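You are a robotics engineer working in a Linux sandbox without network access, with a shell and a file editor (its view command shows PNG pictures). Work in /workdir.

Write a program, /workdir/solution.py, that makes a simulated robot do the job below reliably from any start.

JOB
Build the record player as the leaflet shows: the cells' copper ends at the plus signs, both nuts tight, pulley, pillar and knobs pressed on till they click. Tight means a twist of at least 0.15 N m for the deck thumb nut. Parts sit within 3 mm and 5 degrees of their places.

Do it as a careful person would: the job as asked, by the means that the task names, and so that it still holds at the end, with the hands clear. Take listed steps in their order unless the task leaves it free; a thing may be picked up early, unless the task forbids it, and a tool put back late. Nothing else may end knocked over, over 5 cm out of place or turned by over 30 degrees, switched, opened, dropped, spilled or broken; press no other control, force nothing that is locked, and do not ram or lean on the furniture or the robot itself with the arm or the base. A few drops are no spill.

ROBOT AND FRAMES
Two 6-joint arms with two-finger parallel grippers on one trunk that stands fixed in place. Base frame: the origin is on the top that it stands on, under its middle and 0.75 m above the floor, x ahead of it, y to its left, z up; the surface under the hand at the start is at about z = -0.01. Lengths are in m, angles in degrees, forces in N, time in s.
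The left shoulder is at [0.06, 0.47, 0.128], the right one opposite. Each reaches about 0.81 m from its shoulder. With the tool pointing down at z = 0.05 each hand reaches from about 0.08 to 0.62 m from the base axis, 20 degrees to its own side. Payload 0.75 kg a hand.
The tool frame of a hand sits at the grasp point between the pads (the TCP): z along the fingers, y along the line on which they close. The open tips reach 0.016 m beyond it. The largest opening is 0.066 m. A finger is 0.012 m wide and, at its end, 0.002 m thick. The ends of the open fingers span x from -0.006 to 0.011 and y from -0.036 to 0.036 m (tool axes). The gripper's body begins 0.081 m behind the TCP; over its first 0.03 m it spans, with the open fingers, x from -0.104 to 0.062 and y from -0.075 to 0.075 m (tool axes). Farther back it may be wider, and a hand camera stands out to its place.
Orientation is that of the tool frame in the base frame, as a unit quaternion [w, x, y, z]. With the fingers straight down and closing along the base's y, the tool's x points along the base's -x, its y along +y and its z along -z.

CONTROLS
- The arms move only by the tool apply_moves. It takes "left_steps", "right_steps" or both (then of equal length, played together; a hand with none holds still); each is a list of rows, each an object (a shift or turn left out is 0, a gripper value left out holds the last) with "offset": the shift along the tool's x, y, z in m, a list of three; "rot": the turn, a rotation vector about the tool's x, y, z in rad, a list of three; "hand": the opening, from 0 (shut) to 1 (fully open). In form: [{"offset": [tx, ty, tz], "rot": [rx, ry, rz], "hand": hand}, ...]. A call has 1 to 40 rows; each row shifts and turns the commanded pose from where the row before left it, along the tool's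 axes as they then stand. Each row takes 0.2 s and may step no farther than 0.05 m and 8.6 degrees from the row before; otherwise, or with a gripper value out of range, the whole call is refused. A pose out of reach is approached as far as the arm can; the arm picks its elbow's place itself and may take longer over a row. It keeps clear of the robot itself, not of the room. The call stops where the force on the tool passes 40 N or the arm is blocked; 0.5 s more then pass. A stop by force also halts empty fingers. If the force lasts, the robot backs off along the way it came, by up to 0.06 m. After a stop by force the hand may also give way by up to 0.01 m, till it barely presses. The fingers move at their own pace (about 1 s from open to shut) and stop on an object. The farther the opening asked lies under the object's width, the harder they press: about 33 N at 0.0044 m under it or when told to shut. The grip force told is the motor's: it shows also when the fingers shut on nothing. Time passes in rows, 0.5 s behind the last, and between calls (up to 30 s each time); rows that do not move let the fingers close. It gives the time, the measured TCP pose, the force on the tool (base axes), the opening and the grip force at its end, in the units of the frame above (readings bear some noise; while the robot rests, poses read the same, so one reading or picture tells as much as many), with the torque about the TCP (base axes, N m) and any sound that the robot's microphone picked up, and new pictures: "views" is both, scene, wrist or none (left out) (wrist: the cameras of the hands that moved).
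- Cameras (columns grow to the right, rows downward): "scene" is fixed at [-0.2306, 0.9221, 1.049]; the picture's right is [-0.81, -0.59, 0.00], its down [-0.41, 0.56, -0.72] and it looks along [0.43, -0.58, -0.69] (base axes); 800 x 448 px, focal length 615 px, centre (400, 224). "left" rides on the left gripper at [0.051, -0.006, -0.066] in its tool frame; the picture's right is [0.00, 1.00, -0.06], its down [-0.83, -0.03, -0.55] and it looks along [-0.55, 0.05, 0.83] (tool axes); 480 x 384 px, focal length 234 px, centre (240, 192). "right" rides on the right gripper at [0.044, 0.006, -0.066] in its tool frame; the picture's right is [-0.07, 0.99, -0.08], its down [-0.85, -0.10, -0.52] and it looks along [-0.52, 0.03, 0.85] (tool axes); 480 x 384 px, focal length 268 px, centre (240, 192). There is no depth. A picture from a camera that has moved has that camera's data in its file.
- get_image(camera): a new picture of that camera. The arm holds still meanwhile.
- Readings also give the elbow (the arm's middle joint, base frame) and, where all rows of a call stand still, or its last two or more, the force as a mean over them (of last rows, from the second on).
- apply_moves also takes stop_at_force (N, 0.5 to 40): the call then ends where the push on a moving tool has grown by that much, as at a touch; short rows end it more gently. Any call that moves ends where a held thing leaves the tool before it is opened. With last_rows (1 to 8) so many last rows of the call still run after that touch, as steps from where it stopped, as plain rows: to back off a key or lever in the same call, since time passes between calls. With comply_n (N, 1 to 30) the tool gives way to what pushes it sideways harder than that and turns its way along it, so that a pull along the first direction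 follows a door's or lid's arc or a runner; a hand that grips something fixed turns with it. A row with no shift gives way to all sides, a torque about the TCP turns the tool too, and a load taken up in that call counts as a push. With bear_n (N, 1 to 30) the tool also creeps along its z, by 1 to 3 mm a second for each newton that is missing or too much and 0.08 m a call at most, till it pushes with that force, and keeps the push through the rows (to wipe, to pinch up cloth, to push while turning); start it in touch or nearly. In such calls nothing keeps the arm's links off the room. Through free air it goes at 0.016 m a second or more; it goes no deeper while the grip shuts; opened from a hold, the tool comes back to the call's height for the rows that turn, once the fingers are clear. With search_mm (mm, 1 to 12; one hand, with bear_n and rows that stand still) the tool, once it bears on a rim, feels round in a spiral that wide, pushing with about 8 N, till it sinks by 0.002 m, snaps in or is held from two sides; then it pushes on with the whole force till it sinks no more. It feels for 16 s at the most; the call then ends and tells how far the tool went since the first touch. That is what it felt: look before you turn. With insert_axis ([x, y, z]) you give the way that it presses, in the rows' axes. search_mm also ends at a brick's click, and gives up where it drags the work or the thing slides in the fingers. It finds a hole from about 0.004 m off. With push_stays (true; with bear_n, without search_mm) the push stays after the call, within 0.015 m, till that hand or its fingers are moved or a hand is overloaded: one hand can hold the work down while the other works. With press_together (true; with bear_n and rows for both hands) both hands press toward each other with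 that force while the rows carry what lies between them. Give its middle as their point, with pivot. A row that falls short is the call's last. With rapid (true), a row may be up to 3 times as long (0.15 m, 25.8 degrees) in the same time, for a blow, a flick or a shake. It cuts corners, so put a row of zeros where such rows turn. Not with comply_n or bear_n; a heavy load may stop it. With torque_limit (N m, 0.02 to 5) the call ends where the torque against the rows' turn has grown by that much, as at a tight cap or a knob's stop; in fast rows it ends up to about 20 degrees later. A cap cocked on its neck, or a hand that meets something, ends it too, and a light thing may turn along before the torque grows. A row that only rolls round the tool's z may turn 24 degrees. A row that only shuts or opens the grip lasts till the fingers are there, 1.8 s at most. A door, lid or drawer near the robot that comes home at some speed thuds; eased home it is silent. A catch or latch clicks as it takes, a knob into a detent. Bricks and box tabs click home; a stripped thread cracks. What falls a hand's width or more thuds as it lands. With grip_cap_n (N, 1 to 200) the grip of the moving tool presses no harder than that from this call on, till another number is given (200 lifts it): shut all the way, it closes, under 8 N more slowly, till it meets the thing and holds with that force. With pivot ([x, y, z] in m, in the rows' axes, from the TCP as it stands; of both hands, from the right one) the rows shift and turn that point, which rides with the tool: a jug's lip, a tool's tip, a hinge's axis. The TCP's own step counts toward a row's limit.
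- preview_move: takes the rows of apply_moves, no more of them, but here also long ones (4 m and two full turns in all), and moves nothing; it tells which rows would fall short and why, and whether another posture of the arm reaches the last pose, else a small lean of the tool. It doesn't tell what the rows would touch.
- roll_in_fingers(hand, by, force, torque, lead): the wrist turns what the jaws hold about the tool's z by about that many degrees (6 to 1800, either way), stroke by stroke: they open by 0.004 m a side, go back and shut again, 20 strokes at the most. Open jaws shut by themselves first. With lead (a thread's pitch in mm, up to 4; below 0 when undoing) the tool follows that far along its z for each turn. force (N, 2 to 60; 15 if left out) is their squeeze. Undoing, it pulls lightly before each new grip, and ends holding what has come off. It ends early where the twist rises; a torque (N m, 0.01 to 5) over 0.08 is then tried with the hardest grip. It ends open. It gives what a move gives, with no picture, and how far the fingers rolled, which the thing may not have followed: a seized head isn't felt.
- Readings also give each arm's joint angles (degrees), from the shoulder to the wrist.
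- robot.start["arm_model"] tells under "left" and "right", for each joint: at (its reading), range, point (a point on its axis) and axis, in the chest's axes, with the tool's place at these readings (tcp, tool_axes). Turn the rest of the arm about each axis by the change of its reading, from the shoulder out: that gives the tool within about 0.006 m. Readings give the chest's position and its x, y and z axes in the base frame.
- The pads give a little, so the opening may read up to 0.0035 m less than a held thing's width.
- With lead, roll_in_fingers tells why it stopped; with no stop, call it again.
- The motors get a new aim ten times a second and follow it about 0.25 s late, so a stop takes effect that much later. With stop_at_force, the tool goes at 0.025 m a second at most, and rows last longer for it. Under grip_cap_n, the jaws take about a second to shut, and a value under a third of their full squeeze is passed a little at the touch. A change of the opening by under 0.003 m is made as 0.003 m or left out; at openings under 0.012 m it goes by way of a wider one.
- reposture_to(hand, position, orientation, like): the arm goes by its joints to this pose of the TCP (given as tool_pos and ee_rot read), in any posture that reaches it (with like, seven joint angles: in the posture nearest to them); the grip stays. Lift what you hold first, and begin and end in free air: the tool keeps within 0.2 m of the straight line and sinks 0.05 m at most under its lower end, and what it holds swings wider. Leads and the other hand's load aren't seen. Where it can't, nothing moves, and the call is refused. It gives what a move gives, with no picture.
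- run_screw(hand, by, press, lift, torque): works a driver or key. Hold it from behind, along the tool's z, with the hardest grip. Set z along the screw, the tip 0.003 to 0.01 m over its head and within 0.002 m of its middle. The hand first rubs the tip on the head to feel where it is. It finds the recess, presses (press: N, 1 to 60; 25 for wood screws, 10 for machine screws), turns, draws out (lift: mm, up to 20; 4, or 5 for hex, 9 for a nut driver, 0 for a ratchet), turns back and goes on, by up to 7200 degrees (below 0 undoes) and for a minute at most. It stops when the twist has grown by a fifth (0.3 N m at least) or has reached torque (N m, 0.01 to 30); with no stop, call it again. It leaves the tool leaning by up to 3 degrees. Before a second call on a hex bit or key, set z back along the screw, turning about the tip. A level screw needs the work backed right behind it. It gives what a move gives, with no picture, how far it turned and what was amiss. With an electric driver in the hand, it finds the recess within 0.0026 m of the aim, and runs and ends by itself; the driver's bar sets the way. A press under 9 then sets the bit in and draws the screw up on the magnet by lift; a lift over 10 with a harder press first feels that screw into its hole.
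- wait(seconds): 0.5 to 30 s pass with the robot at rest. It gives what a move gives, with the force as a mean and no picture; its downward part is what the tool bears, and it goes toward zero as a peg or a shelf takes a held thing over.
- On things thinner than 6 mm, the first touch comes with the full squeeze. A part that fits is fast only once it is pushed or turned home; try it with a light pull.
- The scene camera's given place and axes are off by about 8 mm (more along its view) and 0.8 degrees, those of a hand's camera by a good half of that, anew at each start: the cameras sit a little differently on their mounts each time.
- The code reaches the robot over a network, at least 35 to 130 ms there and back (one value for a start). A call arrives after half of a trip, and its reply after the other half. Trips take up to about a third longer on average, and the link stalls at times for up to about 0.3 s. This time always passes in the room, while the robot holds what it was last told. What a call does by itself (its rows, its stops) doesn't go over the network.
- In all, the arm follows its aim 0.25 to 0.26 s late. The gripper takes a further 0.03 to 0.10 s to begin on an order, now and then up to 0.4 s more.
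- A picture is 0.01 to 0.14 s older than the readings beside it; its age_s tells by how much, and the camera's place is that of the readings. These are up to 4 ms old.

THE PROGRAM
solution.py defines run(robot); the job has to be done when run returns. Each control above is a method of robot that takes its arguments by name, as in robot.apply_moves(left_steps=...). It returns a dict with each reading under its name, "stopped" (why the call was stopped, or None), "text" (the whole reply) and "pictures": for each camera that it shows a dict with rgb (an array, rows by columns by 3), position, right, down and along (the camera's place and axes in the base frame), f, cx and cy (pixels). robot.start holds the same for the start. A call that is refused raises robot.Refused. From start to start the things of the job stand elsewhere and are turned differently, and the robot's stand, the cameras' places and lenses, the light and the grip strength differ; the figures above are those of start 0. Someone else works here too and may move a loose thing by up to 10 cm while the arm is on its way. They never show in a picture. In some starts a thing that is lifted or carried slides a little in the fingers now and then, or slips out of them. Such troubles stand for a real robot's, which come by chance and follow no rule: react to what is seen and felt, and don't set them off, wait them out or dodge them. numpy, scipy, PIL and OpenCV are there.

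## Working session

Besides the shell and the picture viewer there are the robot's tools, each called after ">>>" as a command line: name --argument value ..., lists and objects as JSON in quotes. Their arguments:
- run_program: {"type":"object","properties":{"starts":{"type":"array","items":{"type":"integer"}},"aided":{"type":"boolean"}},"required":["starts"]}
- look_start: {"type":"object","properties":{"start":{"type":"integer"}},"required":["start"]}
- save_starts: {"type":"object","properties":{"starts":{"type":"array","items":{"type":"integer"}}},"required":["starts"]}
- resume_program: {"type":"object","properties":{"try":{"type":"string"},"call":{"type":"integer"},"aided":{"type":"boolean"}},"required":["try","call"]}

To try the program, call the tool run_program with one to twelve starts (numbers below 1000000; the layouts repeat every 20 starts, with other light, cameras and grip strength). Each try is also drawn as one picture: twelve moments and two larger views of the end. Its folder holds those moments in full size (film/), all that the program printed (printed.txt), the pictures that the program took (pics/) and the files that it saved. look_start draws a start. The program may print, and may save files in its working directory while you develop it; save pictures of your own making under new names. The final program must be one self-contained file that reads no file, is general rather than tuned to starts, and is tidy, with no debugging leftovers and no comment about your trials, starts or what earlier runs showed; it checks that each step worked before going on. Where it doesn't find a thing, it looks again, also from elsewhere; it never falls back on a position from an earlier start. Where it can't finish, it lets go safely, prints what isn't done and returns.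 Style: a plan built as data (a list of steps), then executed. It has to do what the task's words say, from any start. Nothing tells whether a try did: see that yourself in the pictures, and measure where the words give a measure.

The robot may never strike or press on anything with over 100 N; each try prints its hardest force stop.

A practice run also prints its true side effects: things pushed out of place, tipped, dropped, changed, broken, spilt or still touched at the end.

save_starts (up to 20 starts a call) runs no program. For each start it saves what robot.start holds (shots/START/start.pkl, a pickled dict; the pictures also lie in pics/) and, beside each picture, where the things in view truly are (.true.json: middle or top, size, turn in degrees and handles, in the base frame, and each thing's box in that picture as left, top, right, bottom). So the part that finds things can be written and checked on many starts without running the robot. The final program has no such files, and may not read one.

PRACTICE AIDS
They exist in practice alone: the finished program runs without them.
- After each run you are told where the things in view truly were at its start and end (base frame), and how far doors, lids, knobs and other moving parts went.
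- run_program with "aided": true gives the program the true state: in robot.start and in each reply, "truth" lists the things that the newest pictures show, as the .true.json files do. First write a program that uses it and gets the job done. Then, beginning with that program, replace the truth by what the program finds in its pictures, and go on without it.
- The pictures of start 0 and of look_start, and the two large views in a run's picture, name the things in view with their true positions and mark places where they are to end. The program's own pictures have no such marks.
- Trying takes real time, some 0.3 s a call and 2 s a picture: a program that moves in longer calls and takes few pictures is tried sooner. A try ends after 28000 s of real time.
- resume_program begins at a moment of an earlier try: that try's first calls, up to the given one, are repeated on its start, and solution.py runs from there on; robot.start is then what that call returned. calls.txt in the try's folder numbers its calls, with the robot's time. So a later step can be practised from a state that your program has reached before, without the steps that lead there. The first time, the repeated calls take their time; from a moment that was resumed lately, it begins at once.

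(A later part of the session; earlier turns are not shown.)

View /workdir/tmp/a.png

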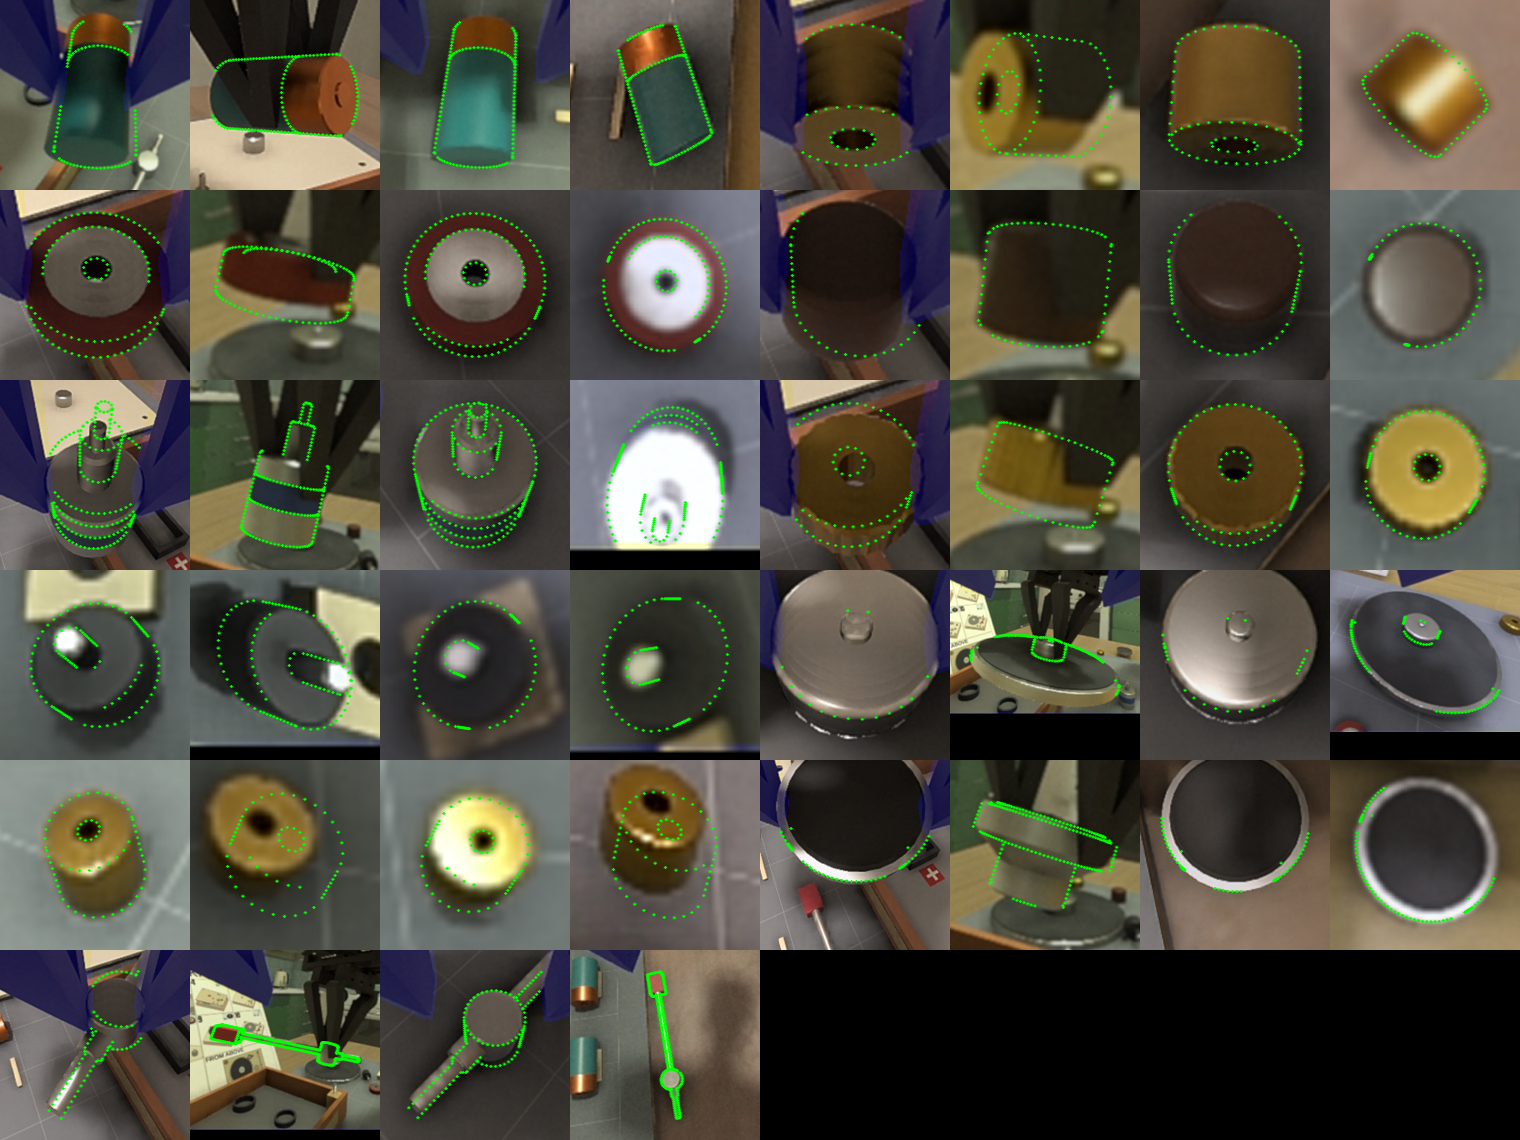

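```bash
cd /workdir && ls && wc -l src/*.py dev/*.py body.py && cat src/00_head.py src/10_shape.py
```

```text
body.py
dev
pics
runs
shots
solution.py
src
start0
tmp
xlib.py
    92 src/00_head.py
   186 src/10_shape.py
   153 src/20_kit.py
   152 src/30_vision.py
   232 src/40_arm.py
   154 src/50_calibrate.py
   162 src/55_find.py
   121 src/58_scene.py
   113 src/60_plan.py
    63 dev/ba.py
    58 dev/core.py
    22 dev/fric.py
    11 dev/fric2.py
    22 dev/harness.py
    52 dev/kfit.py
    41 dev/m_case.py
    28 dev/m_finger.py
    29 dev/m_finger2.py
    41 dev/m_parts.py
    37 dev/measure.py
    17 dev/mk_groups.py
     1 dev/paints.py
    49 dev/refit.py
    22 dev/t_big.py
    10 dev/t_cal.py
    16 dev/t_cal2.py
    29 dev/t_col.py
    11 dev/t_find.py
    12 dev/t_scene.py
    24 dev/t_terms.py
    35 dev/views.py
    37 body.py
  2032 total
"""Build the record player kit with two soft arms and their hand cameras."""
import copy
import itertools
from dataclasses import dataclass, field

import cv2
import numpy as np
from scipy import ndimage
from scipy.linalg import block_diag
from scipy.spatial.transform import Rotation

MM = 0.001
DEG = np.pi / 180
EX, EY, EZ = np.eye(3)
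HANDS = ("left", "right")


# ---------------------------------------------------------------------------
# Poses (4 x 4 matrices) and twists (shift, then rotation vector)
# ---------------------------------------------------------------------------

def norm(v):
    return np.linalg.norm(v, axis=-1)


def unit(v):
    v = np.asarray(v, float)
    return v / np.maximum(norm(v), 1e-12)[..., None]


def dot(a, b):
    return np.sum(a * b, axis=-1)


def angle(a, b):
    return np.arccos(np.clip(dot(unit(a), unit(b)), -1, 1))


def wrap(a):
    return (a + np.pi) % (2 * np.pi) - np.pi


def heading(v):
    return np.arctan2(v[1], v[0])


def turn(rotvec):
    return cv2.Rodrigues(np.array(rotvec, float))[0]


def rotvec(rotation):
    return Rotation.from_matrix(rotation).as_rotvec()


def swing(a, b):
    """The smallest rotation that takes direction a to direction b."""
    axis = np.cross(a, b)
    if norm(axis) < 1e-9:
        axis = np.cross(a, EX if abs(unit(a)[0]) < 0.9 else EY)
    return turn(unit(axis) * angle(a, b))


def pose(place=(0, 0, 0), rotation=None):
    out = np.eye(4)
    out[:3, 3] = place
    if rotation is not None:
        out[:3, :3] = rotation
    return out


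def inverse(frame):
    return pose(-frame[:3, 3] @ frame[:3, :3], frame[:3, :3].T)


def apply(frame, points):
    return np.asarray(points) @ frame[:3, :3].T + frame[:3, 3]


def shifted(frame, shift):
    return pose(frame[:3, 3] + shift, frame[:3, :3])


def turned(frame, rotation, about):
    return pose(about + rotation @ (frame[:3, 3] - about), rotation @ frame[:3, :3])


def from_twist(twist):
    return pose(twist[:3], turn(twist[3:6]))


def to_twist(frame):
    return np.r_[frame[:3, 3], rotvec(frame[:3, :3])]
# ---------------------------------------------------------------------------
# Shapes: turned and box-like pieces, given in millimetres
# ---------------------------------------------------------------------------

SQUARE = ((1, 1), (-1, 1), (-1, -1), (1, -1))


def crease_weight(paint, other):
    return 1.0 if paint != other else 0.0 if paint == "black" else 0.4


class Shape:
    """A rigid body as edges (for fitting), skin points (for colour) and solids (for hiding and clearance)."""

    def __init__(self, scale=1.0, spacing=2.0):
        self.unit = scale * MM
        self.spacing = spacing
        self.edges = np.zeros((0, 17))   # point, tangent, both faces' normals and widths, rounding, weights
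        self.limbs = np.zeros((0, 9))    # point on the axis, axis, radius, slope, side
        self.skin = np.zeros((0, 7))     # point, normal, paint
        self.solids = []                 # centre, axes, half sizes, round

    @property
    def middle(self):
        return (self.skin[:, :3].min(0) + self.skin[:, :3].max(0)) / 2

    def _edge(self, points, tangent, first, second, widths=(99, 99), rounding=0.0, rim=1.0, crease=1.0):
        """An edge weighs `rim` where only one of its faces is seen and `crease` where both are."""
        style = np.r_[np.r_[widths, rounding] * self.unit, rim, crease]
        columns = [np.broadcast_to(c, points.shape) for c in (points * self.unit, tangent, first, second)]
        self.edges = np.vstack([self.edges, np.hstack(columns + [np.tile(style, (len(points), 1))])])

    def _skin(self, points, normal, paint):
        if paint:
            rows = np.c_[points * self.unit, np.broadcast_to(normal, points.shape),
                         np.full(len(points), list(PAINTS).index(paint))]
            self.skin = np.vstack([self.skin, rows])

    def _steps(self, length, least=1, coarser=1.0):
        count = max(least, int(length / (self.spacing * coarser) + 0.43))
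        return (np.arange(count) + 0.5) / count

    def _spokes(self, radius, axis, least=12, coarser=1.0):
        around = 2 * np.pi * self._steps(2 * np.pi * radius, least, coarser)
        return np.c_[np.cos(around), np.sin(around), 0 * around] @ swing(EZ, axis).T

    def solid(self, centre, half, axes=np.eye(3), is_round=False):
        self.solids.append((np.array(centre) * self.unit, axes, np.array(half) * self.unit, is_round))
        return self

    def line(self, start, end, first=EZ, second=EZ, **style):
        start, end = np.array(start, float), np.array(end, float)
        points = start + np.outer(self._steps(norm(end - start), 2), end - start)
        self._edge(points, unit(end - start), first, second, **style)
        return self

    def polygon(self, corners, **style):
        for start, end in zip(corners, np.roll(corners, -1, axis=0)):
            self.line(start, end, **style)
        return self

    def circle(self, centre, radius, normal=EZ, least=20, **style):
        spokes = self._spokes(radius, normal, least)
        self._edge(centre + radius * spokes, np.cross(normal, spokes), normal, normal, **style)
        return self

    def patch(self, centre, half, paint, coarser=2.0):
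        grid = itertools.product(*((2 * self._steps(2 * h, 1, coarser) - 1) * h for h in half), [0])
        self._skin(np.array(list(grid)) + centre, EZ, paint)
        return self

    def lathe(self, profile, at=(0, 0, 0), axis=EZ, rounding=0.0, filled=True):
        """A turned piece. Profile rows are radius, height and the next face's paint; the body is on their left."""
        at, axis = np.array(at, float), np.array(axis, float)
        corners = np.array([row[:2] for row in profile], float)
        runs = np.diff(corners, axis=0)
        normals = unit(np.c_[runs[:, 1], -runs[:, 0]])
        for i, ((radius, height), before, after) in enumerate(zip(corners[1:-1], normals, normals[1:])):
            spokes = self._spokes(radius, axis)
            bend = before[0] * after[1] - before[1] * after[0]
            self._edge(at + radius * spokes + height * axis, np.cross(axis, spokes),
                       before[0] * spokes + before[1] * axis, after[0] * spokes + after[1] * axis,
                       widths=norm(runs[i:i + 2]) * (1 if bend else 3),
                       rounding=rounding * (bend > 0.9 and before[0] + after[0] > 0),
                       rim=float(bend > 0.01), crease=crease_weight(profile[i][2], profile[i + 1][2]))
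        for start, run, normal, row in zip(corners, runs, normals, profile):
            for radius, height in start + np.outer(self._steps(norm(run), 0, 2.0), run):
                spokes = self._spokes(radius, axis, 3, 2.0)
                self._skin(at + radius * spokes + height * axis, normal[0] * spokes + normal[1] * axis, row[2])
            if run[1] < 1.2 or normal[0] < 0.3:
                continue
            for (radius, height), side in itertools.product(start + np.outer(self._steps(run[1]), run), (1, -1)):
                limb = np.r_[(at + height * axis) * self.unit, axis, radius * self.unit, run[0] / run[1], side]
                self.limbs = np.vstack([self.limbs, limb])
            slices = 1 + int(abs(run[0]) / 3) if filled else 0
            for radius, height in start + np.outer((np.arange(slices) + 0.5) / max(slices, 1), run):
                radius -= abs(run[0]) / slices / 2
                self.solid(at + height * axis, (radius, radius, run[1] / slices / 2), swing(EZ, axis), True)
        return self

    def block(self, low, high, paint=None, rounding=0.0, filled=True):
        low, high = np.array(low, float), np.array(high, float)
        centre, half, axes = (low + high) / 2, abs(high - low) / 2, np.eye(3)
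        for i, a, b in itertools.product(range(3), (1, -1), (1, -1)):
            first, second = a * axes[i - 1], b * axes[i - 2]
            middle = centre + (first + second) * half
            self.line(middle - axes[i] * half, middle + axes[i] * half, first, second, rounding=rounding,
                      widths=(2 * half[i - 2], 2 * half[i - 1]), crease=crease_weight(paint, paint))
        for i, side in itertools.product(range(3), (1, -1)):
            ticks = [[side] if j == i else 2 * self._steps(2 * half[j], 1, 2.0) - 1 for j in range(3)]
            self._skin(centre + np.array(list(itertools.product(*ticks))) * half, side * axes[i], paint)
        return self.solid(centre, half) if filled else self

    def tray(self, centre, half, wall, low, floor, high, paint):
        """Four upright walls round an open rectangle."""
        (x, y), (a, b) = centre, half
        inner = np.array([(x + i * (a - wall), y + j * (b - wall), 0) for i, j in SQUARE])
        outer = np.array([(x + i * a, y + j * b, 0) for i, j in SQUARE])
        style = dict(widths=(wall, high - low), crease=crease_weight(paint, paint))
        self.polygon(inner + floor * EZ)
        for i, out in enumerate((EX, EY, -EX, -EY)):
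            self.line(*outer[[i - 1, i]] + high * EZ, EZ, out, **style)
            self.line(*inner[[i - 1, i]] + high * EZ, EZ, -out, **style)
            self.line(*outer[[i - 1, i]] + low * EZ, -EZ, out, rim=0.5)
            self.line(outer[i] + low * EZ, outer[i] + high * EZ, out, np.cross(EZ, out), crease=0.0)
        for side in (1, -1):
            for middle, size in (((x + side * (a - wall / 2), y), (wall / 2, b)),
                                 ((x, y + side * (b - wall / 2)), (a, wall / 2))):
                self.solid((*middle, (low + high) / 2), (*size, (high - low) / 2))
                self.patch((*middle, high), size, paint)
        return self

    def outline(self, eye, resolution):
        """Points, tangents and weights of the edges as seen from the eye.

        Edges that face away weigh nothing, nor do creases within `resolution` (an angle) of the next edge.
        """
        point, tangent, first, second = (self.edges[:, i:i + 3] for i in (0, 3, 6, 9))
        rounding, as_rim, as_crease = self.edges[:, 14:].T
        ray = unit(eye - point)
        facing = np.c_[dot(first, ray), dot(second, ray)]
        crease = facing.min(1) > 0
        rim = (facing.max(1) > 0.05) & ~crease
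        out = unit(np.cross(tangent, ray))
        out = np.where(crease[:, None], unit(first + second), out * np.sign(dot(out, first + second))[:, None])
        point = point + rounding[:, None] * (out - first - second)
        apart = (facing * self.edges[:, 12:14]).min(1) > resolution * norm(eye - point)
        weight = rim * as_rim + apart * as_crease * np.where(rounding > 0, 0.6, 1.0)
        centre, axis = self.limbs[:, :3], self.limbs[:, 3:6]
        radius, slope, side = self.limbs[:, 6:].T
        height = dot(eye - centre, axis)
        across = eye - centre - height[:, None] * axis
        cosine = (radius + slope * height) / np.maximum(norm(across), 1e-9)
        sine = side * np.sqrt(np.clip(1 - cosine ** 2, 0, 1))
        spoke = np.clip(cosine, -1, 1)[:, None] * unit(across) + sine[:, None] * np.cross(axis, unit(across))
        limb_weight = (abs(cosine) < 0.95) * norm(across) / norm(eye - centre)
        return (np.vstack([point, centre + radius[:, None] * spoke]),
                np.vstack([tangent, unit(axis + slope[:, None] * spoke)]), np.r_[weight, limb_weight])

    def hides(self, points, eye):
        """Which of the points lie behind this body, seen from the eye (all in its own frame)."""
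        if not self.solids:
            return np.zeros(len(points), bool)
        centre, axes, half, is_round = (np.array(column) for column in zip(*self.solids))
        start = (points - centre[:, None]) @ axes
        ray = (eye - centre[:, None]) @ axes - start + 1e-12
        half = half[:, None] - 0.35 * MM
        a, b = (-half - start) / ray, (half - start) / ray
        enter, leave = np.maximum(np.minimum(a, b).max(-1), 0), np.minimum(np.maximum(a, b).min(-1), 1)
        start, ray = start[..., :2], ray[..., :2]
        nearest = np.clip(-dot(start, ray) / dot(ray, ray), enter, leave)
        beside = is_round[:, None] & (norm(start + nearest[..., None] * ray) > half[..., 0])
        return ((enter < leave) & ~beside).any(0)

    def distance(self, points):
        """Signed distance from points in this body's frame to its solids; far ones get a lower bound."""
        radius = max(norm(centre) + norm(half) for centre, _, half, _ in self.solids)
        distance = norm(points) - radius
        near = distance < 0.06
        nearest, points = np.inf, points[near]
        for centre, axes, half, is_round in self.solids:
            local = abs((points - centre) @ axes)
            gap = np.c_[norm(local[:, :2]), local[:, 2]] - half[1:] if is_round else local - half
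            nearest = np.minimum(nearest, norm(np.maximum(gap, 0)) + np.minimum(gap.max(-1), 0))
        distance[near] = nearest
        return distance
```

```bash
cd /workdir && cat src/20_kit.py src/30_vision.py
```

```text
# ---------------------------------------------------------------------------
# The kit at its nominal size (mm); the deck's axes are the case's when it is on
# ---------------------------------------------------------------------------

# Colours against the board's grey: log red/green, log blue/green and log brightness; means, then spreads.
PAINTS = {
    "grey": ((0.0, 0.0, 0.0), (0.05, 0.05, 0.25)),
    "cream": ((0.06, -0.15, 0.55), (0.05, 0.06, 0.2)),
    "wood": ((0.43, -0.42, -0.1), (0.08, 0.12, 0.3)),
    "pine": ((0.29, -0.47, -0.3), (0.08, 0.1, 0.4)),
    "black": ((0.05, -0.06, -1.0), (0.06, 0.09, 0.4)),
    "dark": ((0.03, -0.03, -0.75), (0.05, 0.06, 0.3)),
    "steel": ((0.05, -0.06, 0.2), (0.06, 0.08, 0.45)),
    "brass": ((0.27, -0.85, -0.3), (0.08, 0.22, 0.35)),
    "copper": ((0.58, -0.62, -0.5), (0.12, 0.2, 0.35)),
    "brown": ((0.28, -0.18, -0.65), (0.09, 0.1, 0.35)),
    "red": ((0.82, -0.07, -0.35), (0.24, 0.13, 0.35)),
    "teal": ((-0.53, -0.02, -0.25), (0.14, 0.08, 0.35)),
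    "blue": ((-0.1, 0.3, -0.8), (0.1, 0.14, 0.35)),
}

FLOOR, RIM, DECK_TOP = 10, 45, 49
BOARD_HALF, BOARD_THICKNESS = (430, 180), 12
STUDS = ((122, -82), (-122, 82))
HOLDERS = ((-60, 36), (-60, -36))
KNOB_SHAFTS = ((36, -80), (76, -80))
MOTOR_AXIS, SPEAKER_AXIS, PILLAR_AXIS, IDLER_AXIS, PLATTER_AXIS = (61.5, 65.8), (70, -20), (108, 55), (37.5, 65.8), (-35, 5)
ARM_REST = (108, -12.2)


def build_board(shape):
    shape.spacing = 15
    return shape.block((*np.negative(BOARD_HALF), -BOARD_THICKNESS), (*BOARD_HALF, 0), "grey")


def build_case(shape):
    shape.spacing = 5
    shape.tray((0, 0), (140, 100), 8, 3.6, FLOOR, RIM, "wood").solid((0, 0, FLOOR / 2), (132, 92, FLOOR / 2))
    shape.spacing = 3
    for x, y in HOLDERS:
        shape.tray((x, y), (29.6, 16.9), 3.4, FLOOR, FLOOR, 20.3, "black")
        for sign, paint in ((42, "red"), (-42, "black")):
            shape.polygon([(x + sign + 9 * i, y + 9 * j, FLOOR) for i, j in SQUARE])
            for i, j in SQUARE:
                shape.patch((x + sign + 5.5 * i, y + 5.5 * j, FLOOR), (2, 2), paint, 0.6)
    for x, y in STUDS:
        shape.block((x - 10, y - 10, FLOOR), (x + 10, y + 10, RIM), "pine")
        shape.lathe([(3, RIM, "steel"), (3, 63, "steel"), (0, 63, None)], (x, y, 0), rounding=1)
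    for axis, outer, inner, top in ((MOTOR_AXIS, 18.3, 15.5, 18), (SPEAKER_AXIS, 17.6, 14.2, 16)):
        shape.lathe([(outer + 5, FLOOR, None), (outer, FLOOR, "black"), (outer, top, "black"), (inner, top, "black"),
                     (inner, FLOOR, None), (0, FLOOR, None)], (*axis, 0), filled=False)
    return shape


def build_deck(shape):
    shape.spacing = 6
    shape.block((-140, -100, RIM - DECK_TOP), (140, 100, 0), "cream")
    shape.spacing = 2
    for axis, radius in ((STUDS[0], 3.3), (STUDS[1], 3.3), (MOTOR_AXIS, 6.4), (PILLAR_AXIS, 4.9)):
        shape.circle((*axis, 0), radius)
    shape.lathe([(15, 0, None), (11.7, 0, "steel"), (11.7, 15.5, "steel"), (0, 15.5, None)], (*PLATTER_AXIS, 0),
                rounding=2)
    for axis, collar, top in ((IDLER_AXIS, 4.8, 14.4), (KNOB_SHAFTS[0], 2.9, 11.8), (KNOB_SHAFTS[1], 2.9, 11.8)):
        shape.lathe([(9, 0, None), (5.9, 0, "steel"), (5.9, collar, "steel"), (2.9, collar, "steel"),
                     (2.9, top, "steel"), (0, top, None)], (*axis, 0), rounding=0.5)
    x, y = ARM_REST
    shape.block((x - 7.5, y - 3.55, 0), (x + 7.5, y + 3.55, 20.8), "black")
    for side in (1, -1):
        shape.block((x + 4.5 * side, y - 3.55, 20.8), (x + 7.5 * side, y + 3.55, 29), "black")
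    return shape


def build_tone_arm(shape):
    shape.lathe([(0, 0, "steel"), (9, 0, "steel"), (9, 18, "steel"), (0, 18, None)], rounding=0.8)
    shape.lathe([(3.5, -92, "steel"), (3.5, -8, None)], (0, 0, 10.5), EY)
    shape.lathe([(3.5, 8, "steel"), (3.5, 18, "steel"), (2.5, 18, "steel"), (2.5, 32, "steel"), (0, 32, None)],
                (0, 0, 10.5), EY)
    return shape.block((-8, -116, 1), (8, -92, 13), "red", rounding=0.8)


def turned_from(*profile):
    return lambda shape: shape.lathe(profile, rounding=0.8)


def ring(radius, height, bore, paint):
    return turned_from((0, 0, None), (bore, 0, paint), (radius, 0, paint), (radius, height, paint),
                       (bore, height, None), (0, height, None))


@dataclass(frozen=True)
class Hold:
    """A round portion of a part that the fingers can take across."""
    middle: tuple
    width: float
    bite: float         # how far the fingertips reach beyond the middle
    axis: tuple = (0, 0, 1)


@dataclass(frozen=True)
class Kind:
    name: str
    build: object
    holds: tuple = ()
    paint: str = None       # the colour that gives it away
    mark: tuple = None      # the middle and the radius of that colour
    tilts: tuple = (0,)     # the ways it may lie: turns about its y axis, in degrees
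    is_round: bool = True   # the same all round its z axis


BOARD = Kind("board", build_board)
CASE = Kind("case", build_case)
DECK = Kind("deck", build_deck, (Hold((*PLATTER_AXIS, 9), 23.4, 4.5),), is_round=False)
SPEAKER = Kind(
    "speaker",
    turned_from((0, 0, "dark"), (14, 0, "dark"), (14, 10, "dark"), (24, 20, "steel"), (26, 20, "steel"),
                (26, 28, "steel"), (23, 28, "dark"), (0, 28, None)),
    (Hold((0, 0, 24), 52, 7),), "dark", (0, 0, 24, 20), (0, 25, 57, 180))
MOTOR = Kind(
    "motor",
    turned_from((0, 0, "steel"), (15, 0, "steel"), (15, 8, "blue"), (15, 18, "steel"), (15, 26, "steel"),
                (5, 26, "steel"), (5, 42.5, "steel"), (2.3, 42.5, "steel"), (2.3, 53, "steel"), (0, 53, None)),
    (Hold((0, 0, 19.5), 30, 5.5),), "blue", (0, 0, 13, 24), (0, 25, 90))
CELL = Kind(
    "cell",
    turned_from((0, -25, "teal"), (13, -25, "teal"), (13, 9, "copper"), (13, 24, "copper"), (0, 24, None)),
    (Hold((0, 0, 0), 26, 5),), "teal", (0, 0, -8, 14), (70, 90, 110, 0, 180))
NUT = Kind("nut", ring(12.5, 12, 3, "brass"), (Hold((0, 0, 7.5), 25, 3.7),), "brass", (0, 0, 7, 12), (0, 30, 90))
PULLEY = Kind("pulley", ring(7, 12, 2.6, "brass"), (Hold((0, 0, 7.5), 14, 3.7),), "brass", (0, 0, 7, 7), (0, 90))
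WEIGHT = Kind("counterweight", ring(9, 14, 3, "brass"), (Hold((0, 0, 7.5), 18, 4),), "brass", (0, 0, 7, 9), (0, 90))
KNOB = Kind(
    "knob",
    turned_from((0, 0, "brown"), (11, 0, "brown"), (11, 16, "brown"), (0, 16, None)),
    (Hold((0, 0, 9), 22, 5),), "brown", (0, 0, 9, 11), (0, 30, 90))
IDLER = Kind(
    "idler",
    turned_from((0, 0, None), (3, 0, "steel"), (11, 0, "red"), (16, 0, "red"), (16, 10, "red"),
                (11, 10, "steel"), (3, 10, None), (0, 10, None)),
    (Hold((0, 0, 6.8), 32, 3.2),), "red", (0, 0, 7, 20), (0, 25, 90))
PILLAR = Kind(
    "pillar",
    turned_from((0, 0, "steel"), (4.6, 0, "steel"), (4.6, 9, "dark"), (11, 9, "dark"), (11, 26, "dark"),
                (3, 26, "steel"), (3, 40, "steel"), (0, 40, None)),
    (Hold((0, 0, 18), 22, 5),), "dark", (0, 0, 18, 11), (0, 90))
PLATTER = Kind(
    "platter",
    turned_from((0, 0, "steel"), (78, 0, "steel"), (78, 8, "steel"), (74, 8, "dark"), (74, 10, "dark"),
                (16.5, 10, "steel"), (16.5, 22, "steel"), (3, 22, "steel"), (3, 25, "steel"), (0, 25, None)),
    (Hold((0, 0, 17.7), 33, 3.7),), "dark", (0, 0, 10, 75))
TONE_ARM = Kind("tone arm", build_tone_arm, (Hold((0, 0, 10.5), 18, 5.5), Hold((0, -35, 10.5), 7, 3, (0, 1, 0))),
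                "red", (0, -104, 8, 10), (0, 90, -90), is_round=False)
STAND = Kind("pillar's stand", lambda shape: shape.block((-12, -12, 0), (12, 12, 12), "cream").circle((0, 0, 12), 5.5),
             (), "cream", (0, 0, 9, 13), is_round=False)
KINDS = (SPEAKER, MOTOR, CELL, NUT, PULLEY, WEIGHT, KNOB, IDLER, PILLAR, PLATTER, TONE_ARM, STAND)
# ---------------------------------------------------------------------------
# Pictures, and fitting shapes to their edges
# ---------------------------------------------------------------------------

OPPONENT = np.array([[1 / 3, 1 / 3, 1 / 3], [0.8, -0.8, 0], [0.35, 0.35, -0.7]], np.float32)


class View:
    """One picture with its camera's pose; `free` marks the pixels that the robot itself does not cover."""

    def __init__(self, rgb, focal, centre, camera_pose):
        self.rgb = np.ascontiguousarray(rgb, np.uint8)
        self.focal, self.centre, self.pose = focal, np.array(centre) - 0.5, camera_pose
        self.free = np.ones(self.rgb.shape[:2], np.uint8)
        self.memo = {}

    def seen_from(self, frame):
        """The same picture with its camera's pose given in another frame."""
        other = copy.copy(self)
        other.pose = inverse(frame) @ self.pose
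        return other

    def slopes(self):
        """Colour gradients along columns and rows, and the contrast that counts as a clear edge at each pixel."""
        if "slopes" not in self.memo:
            colour = cv2.GaussianBlur(self.rgb.astype(np.float32) @ OPPONENT.T, (0, 0), 0.7)
            clear = 1.2 + 0.02 * cv2.GaussianBlur(colour[..., 0], (0, 0), 2.0)
            self.memo["slopes"] = cv2.Scharr(colour, -1, 1, 0) / 32, cv2.Scharr(colour, -1, 0, 1) / 32, clear
        return self.memo["slopes"]

    def edge_field(self):
        """The edges, widened a little, as vectors of twice their normal's direction."""
        if "field" not in self.memo:
            by_column, by_row, clear = self.slopes()
            doubled = ((by_column + 1j * by_row) ** 2).sum(-1)
            self.memo["field"] = ndimage.gaussian_filter(doubled / (abs(doubled) + 1.5 * clear ** 2), 0.7)
        return self.memo["field"]

    def project(self, points):
        local = (points - self.pose[:3, 3]) @ self.pose[:3, :3]
        return local[..., :2] / np.maximum(local[..., 2:], 1e-4) * self.focal + self.centre

    def rays(self, pixels):
        flat = (np.asarray(pixels) - self.centre) / self.focal
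        return unit(np.concatenate([flat, np.ones_like(flat[..., :1])], -1)) @ self.pose[:3, :3].T

    def shows(self, points):
        return lookup(self.free, self.project(points)) > 0


def lookup(image, pixels):
    """The image's values at the nearest pixels; zero outside it."""
    column, row = np.moveaxis(np.rint(np.clip(pixels, -1, 9999)).astype(np.int32), -1, 0)
    height, width = image.shape[:2]
    inside = (column >= 0) & (column < width) & (row >= 0) & (row < height)
    values = image[np.where(inside, row, 0), np.where(inside, column, 0)]
    return values * inside.reshape(inside.shape + (1,) * (image.ndim - 2))


def sample(image, pixels):
    return cv2.remap(image, pixels.astype(np.float32), None, cv2.INTER_CUBIC, borderMode=cv2.BORDER_REPLICATE)


def unhidden(view, shape, where, points, wanted, others):
    """The numbers of those wanted points of a placed shape that nothing hides from the view."""
    eye = apply(inverse(where), view.pose[:3, 3])
    index = np.flatnonzero(wanted & view.shows(apply(where, points)))
    index = index[~shape.hides(points[index], eye)]
    for other in others:
        index = index[~other.hides(apply(where, points[index]), view.pose[:3, 3])]
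    return index


def visible_outline(view, shape, where, others=(), reach=2.0):
    """The edge points of a placed shape that the view can show: index, point, image normal and weight."""
    points, tangents, weight = shape.outline(apply(inverse(where), view.pose[:3, 3]), (reach + 1.5) / view.focal)
    index = unhidden(view, shape, where, points, weight > 0, others)
    points = points[index]
    step = view.project(apply(where, points + 1e-5 * tangents[index])) - view.project(apply(where, points))
    return index, points, unit(np.c_[step[:, 1], -step[:, 0]]), weight[index]


def find_edges(view, pixels, normals, reach):
    """Along each normal, the offset of the likeliest edge and how clear it is (0 to 1)."""
    offsets = np.arange(-int(2 * reach) - 1, int(2 * reach) + 2) / 2
    line = pixels[:, None] + offsets[:, None] * normals[:, None]
    side = np.c_[-normals[:, 1], normals[:, 0]][:, None]
    by_column, by_row, clear = view.slopes()
    by_column, by_row = (sum(sample(g, line + k * side) for k in (-1.2, 0, 1.2)) / 3 for g in (by_column, by_row))
    nx, ny = normals[:, None, :1], normals[:, None, 1:]
    across, along = norm(by_column * nx + by_row * ny), norm(by_row * nx - by_column * ny)
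    strength = np.maximum(across - along, 0) / sample(clear, line)
    before, here, after = across[:, :-2], across[:, 1:-1], across[:, 2:]
    strength = (strength * lookup(view.free, line))[:, 1:-1] * (here >= before) * (here > after)
    found = offsets[1:-1] + 0.25 * (before - after) / np.minimum(before - 2 * here + after, -1e-6)
    appeal = strength / (strength + 2.5) * np.exp(-(offsets[1:-1] / reach) ** 2)
    best = np.arange(len(pixels)), appeal.argmax(1)
    return np.clip(found[best], -reach - 1, reach + 1), strength[best] ** 2 / (strength[best] ** 2 + 0.5)


@dataclass
class Fit:
    pose: np.ndarray
    information: np.ndarray
    support: float      # share of the expected outline that the pictures confirm
    seen: float         # how many outline points were in view
    stretch: float = 0.0        # by what share the shape looks larger than it is modelled


def fit_shape(shape, views, start, trust, reaches=(5, 3, 2, 1.5), others=(), slack=0.0, expected=None):
    """Refine a shape's pose on image edges.

    `trust` is the information matrix of the expected pose, for twists in the shape's frame;
    `slack` is how far each camera may stand off its given place.
    """
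    where = start
    expected = start if expected is None else expected
    for reach in reaches:
        terms = []
        for view in views:
            _, points, normals, weight = visible_outline(view, shape, where, others, reach)
            if len(points) < 4:
                continue
            offset, clear = find_edges(view, view.project(apply(where, points)), normals, reach)
            into = inverse(view.pose) @ where
            local = apply(into, points)
            pull = np.c_[normals, -dot(normals, local[:, :2]) / local[:, 2]] * view.focal / local[:, 2:]
            pull = pull @ into[:3, :3]
            play = normals * slack * view.focal / local[:, 2:]
            terms.append((np.c_[pull, np.cross(points, pull)], play, offset, clear, weight, dot(pull, points)))
        if not terms:
            return Fit(where, np.zeros((6, 6)), 0.0, 0.0)
        offset, clear, weight, growth = (np.concatenate([term[i] for term in terms]) for i in (2, 3, 4, 5))
        jacobian = np.c_[np.vstack([term[0] for term in terms]), block_diag(*(term[1] for term in terms))]
        prior = block_diag(trust, np.eye(2 * len(terms)))
        drift = np.r_[to_twist(inverse(where) @ expected), np.zeros(2 * len(terms))]
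        miss = offset
        for width in np.array([0.7, 0.45, 0.3, 0.3]) * reach:
            share = weight * clear / (1 + (miss / width) ** 2) ** 2 / (0.4 * reach) ** 2
            normal = jacobian.T @ (jacobian * share[:, None])
            step = np.linalg.solve(normal + prior, jacobian.T @ (share * offset) + prior @ drift)
            miss = offset - jacobian @ step
        where = where @ from_twist(step)
    support = np.sum(weight * clear * np.exp(-(miss / 0.9) ** 2)) / np.sum(weight)
    growth -= jacobian @ np.linalg.solve(normal + prior, jacobian.T @ (share * growth))
    return Fit(where, normal[:6, :6], support, np.sum(weight), share * growth @ miss / (share * growth @ growth + 1))


def trusting(where, shift, spin, axes=None):
    """Information matrix for a pose known to within these shifts and spins, given along some axes."""
    into = (np.eye(3) if axes is None else axes).T @ where[:3, :3]
    return block_diag(*(into.T @ np.diag(np.ones(3) / np.square(spread)) @ into for spread in (shift, spin)))
```

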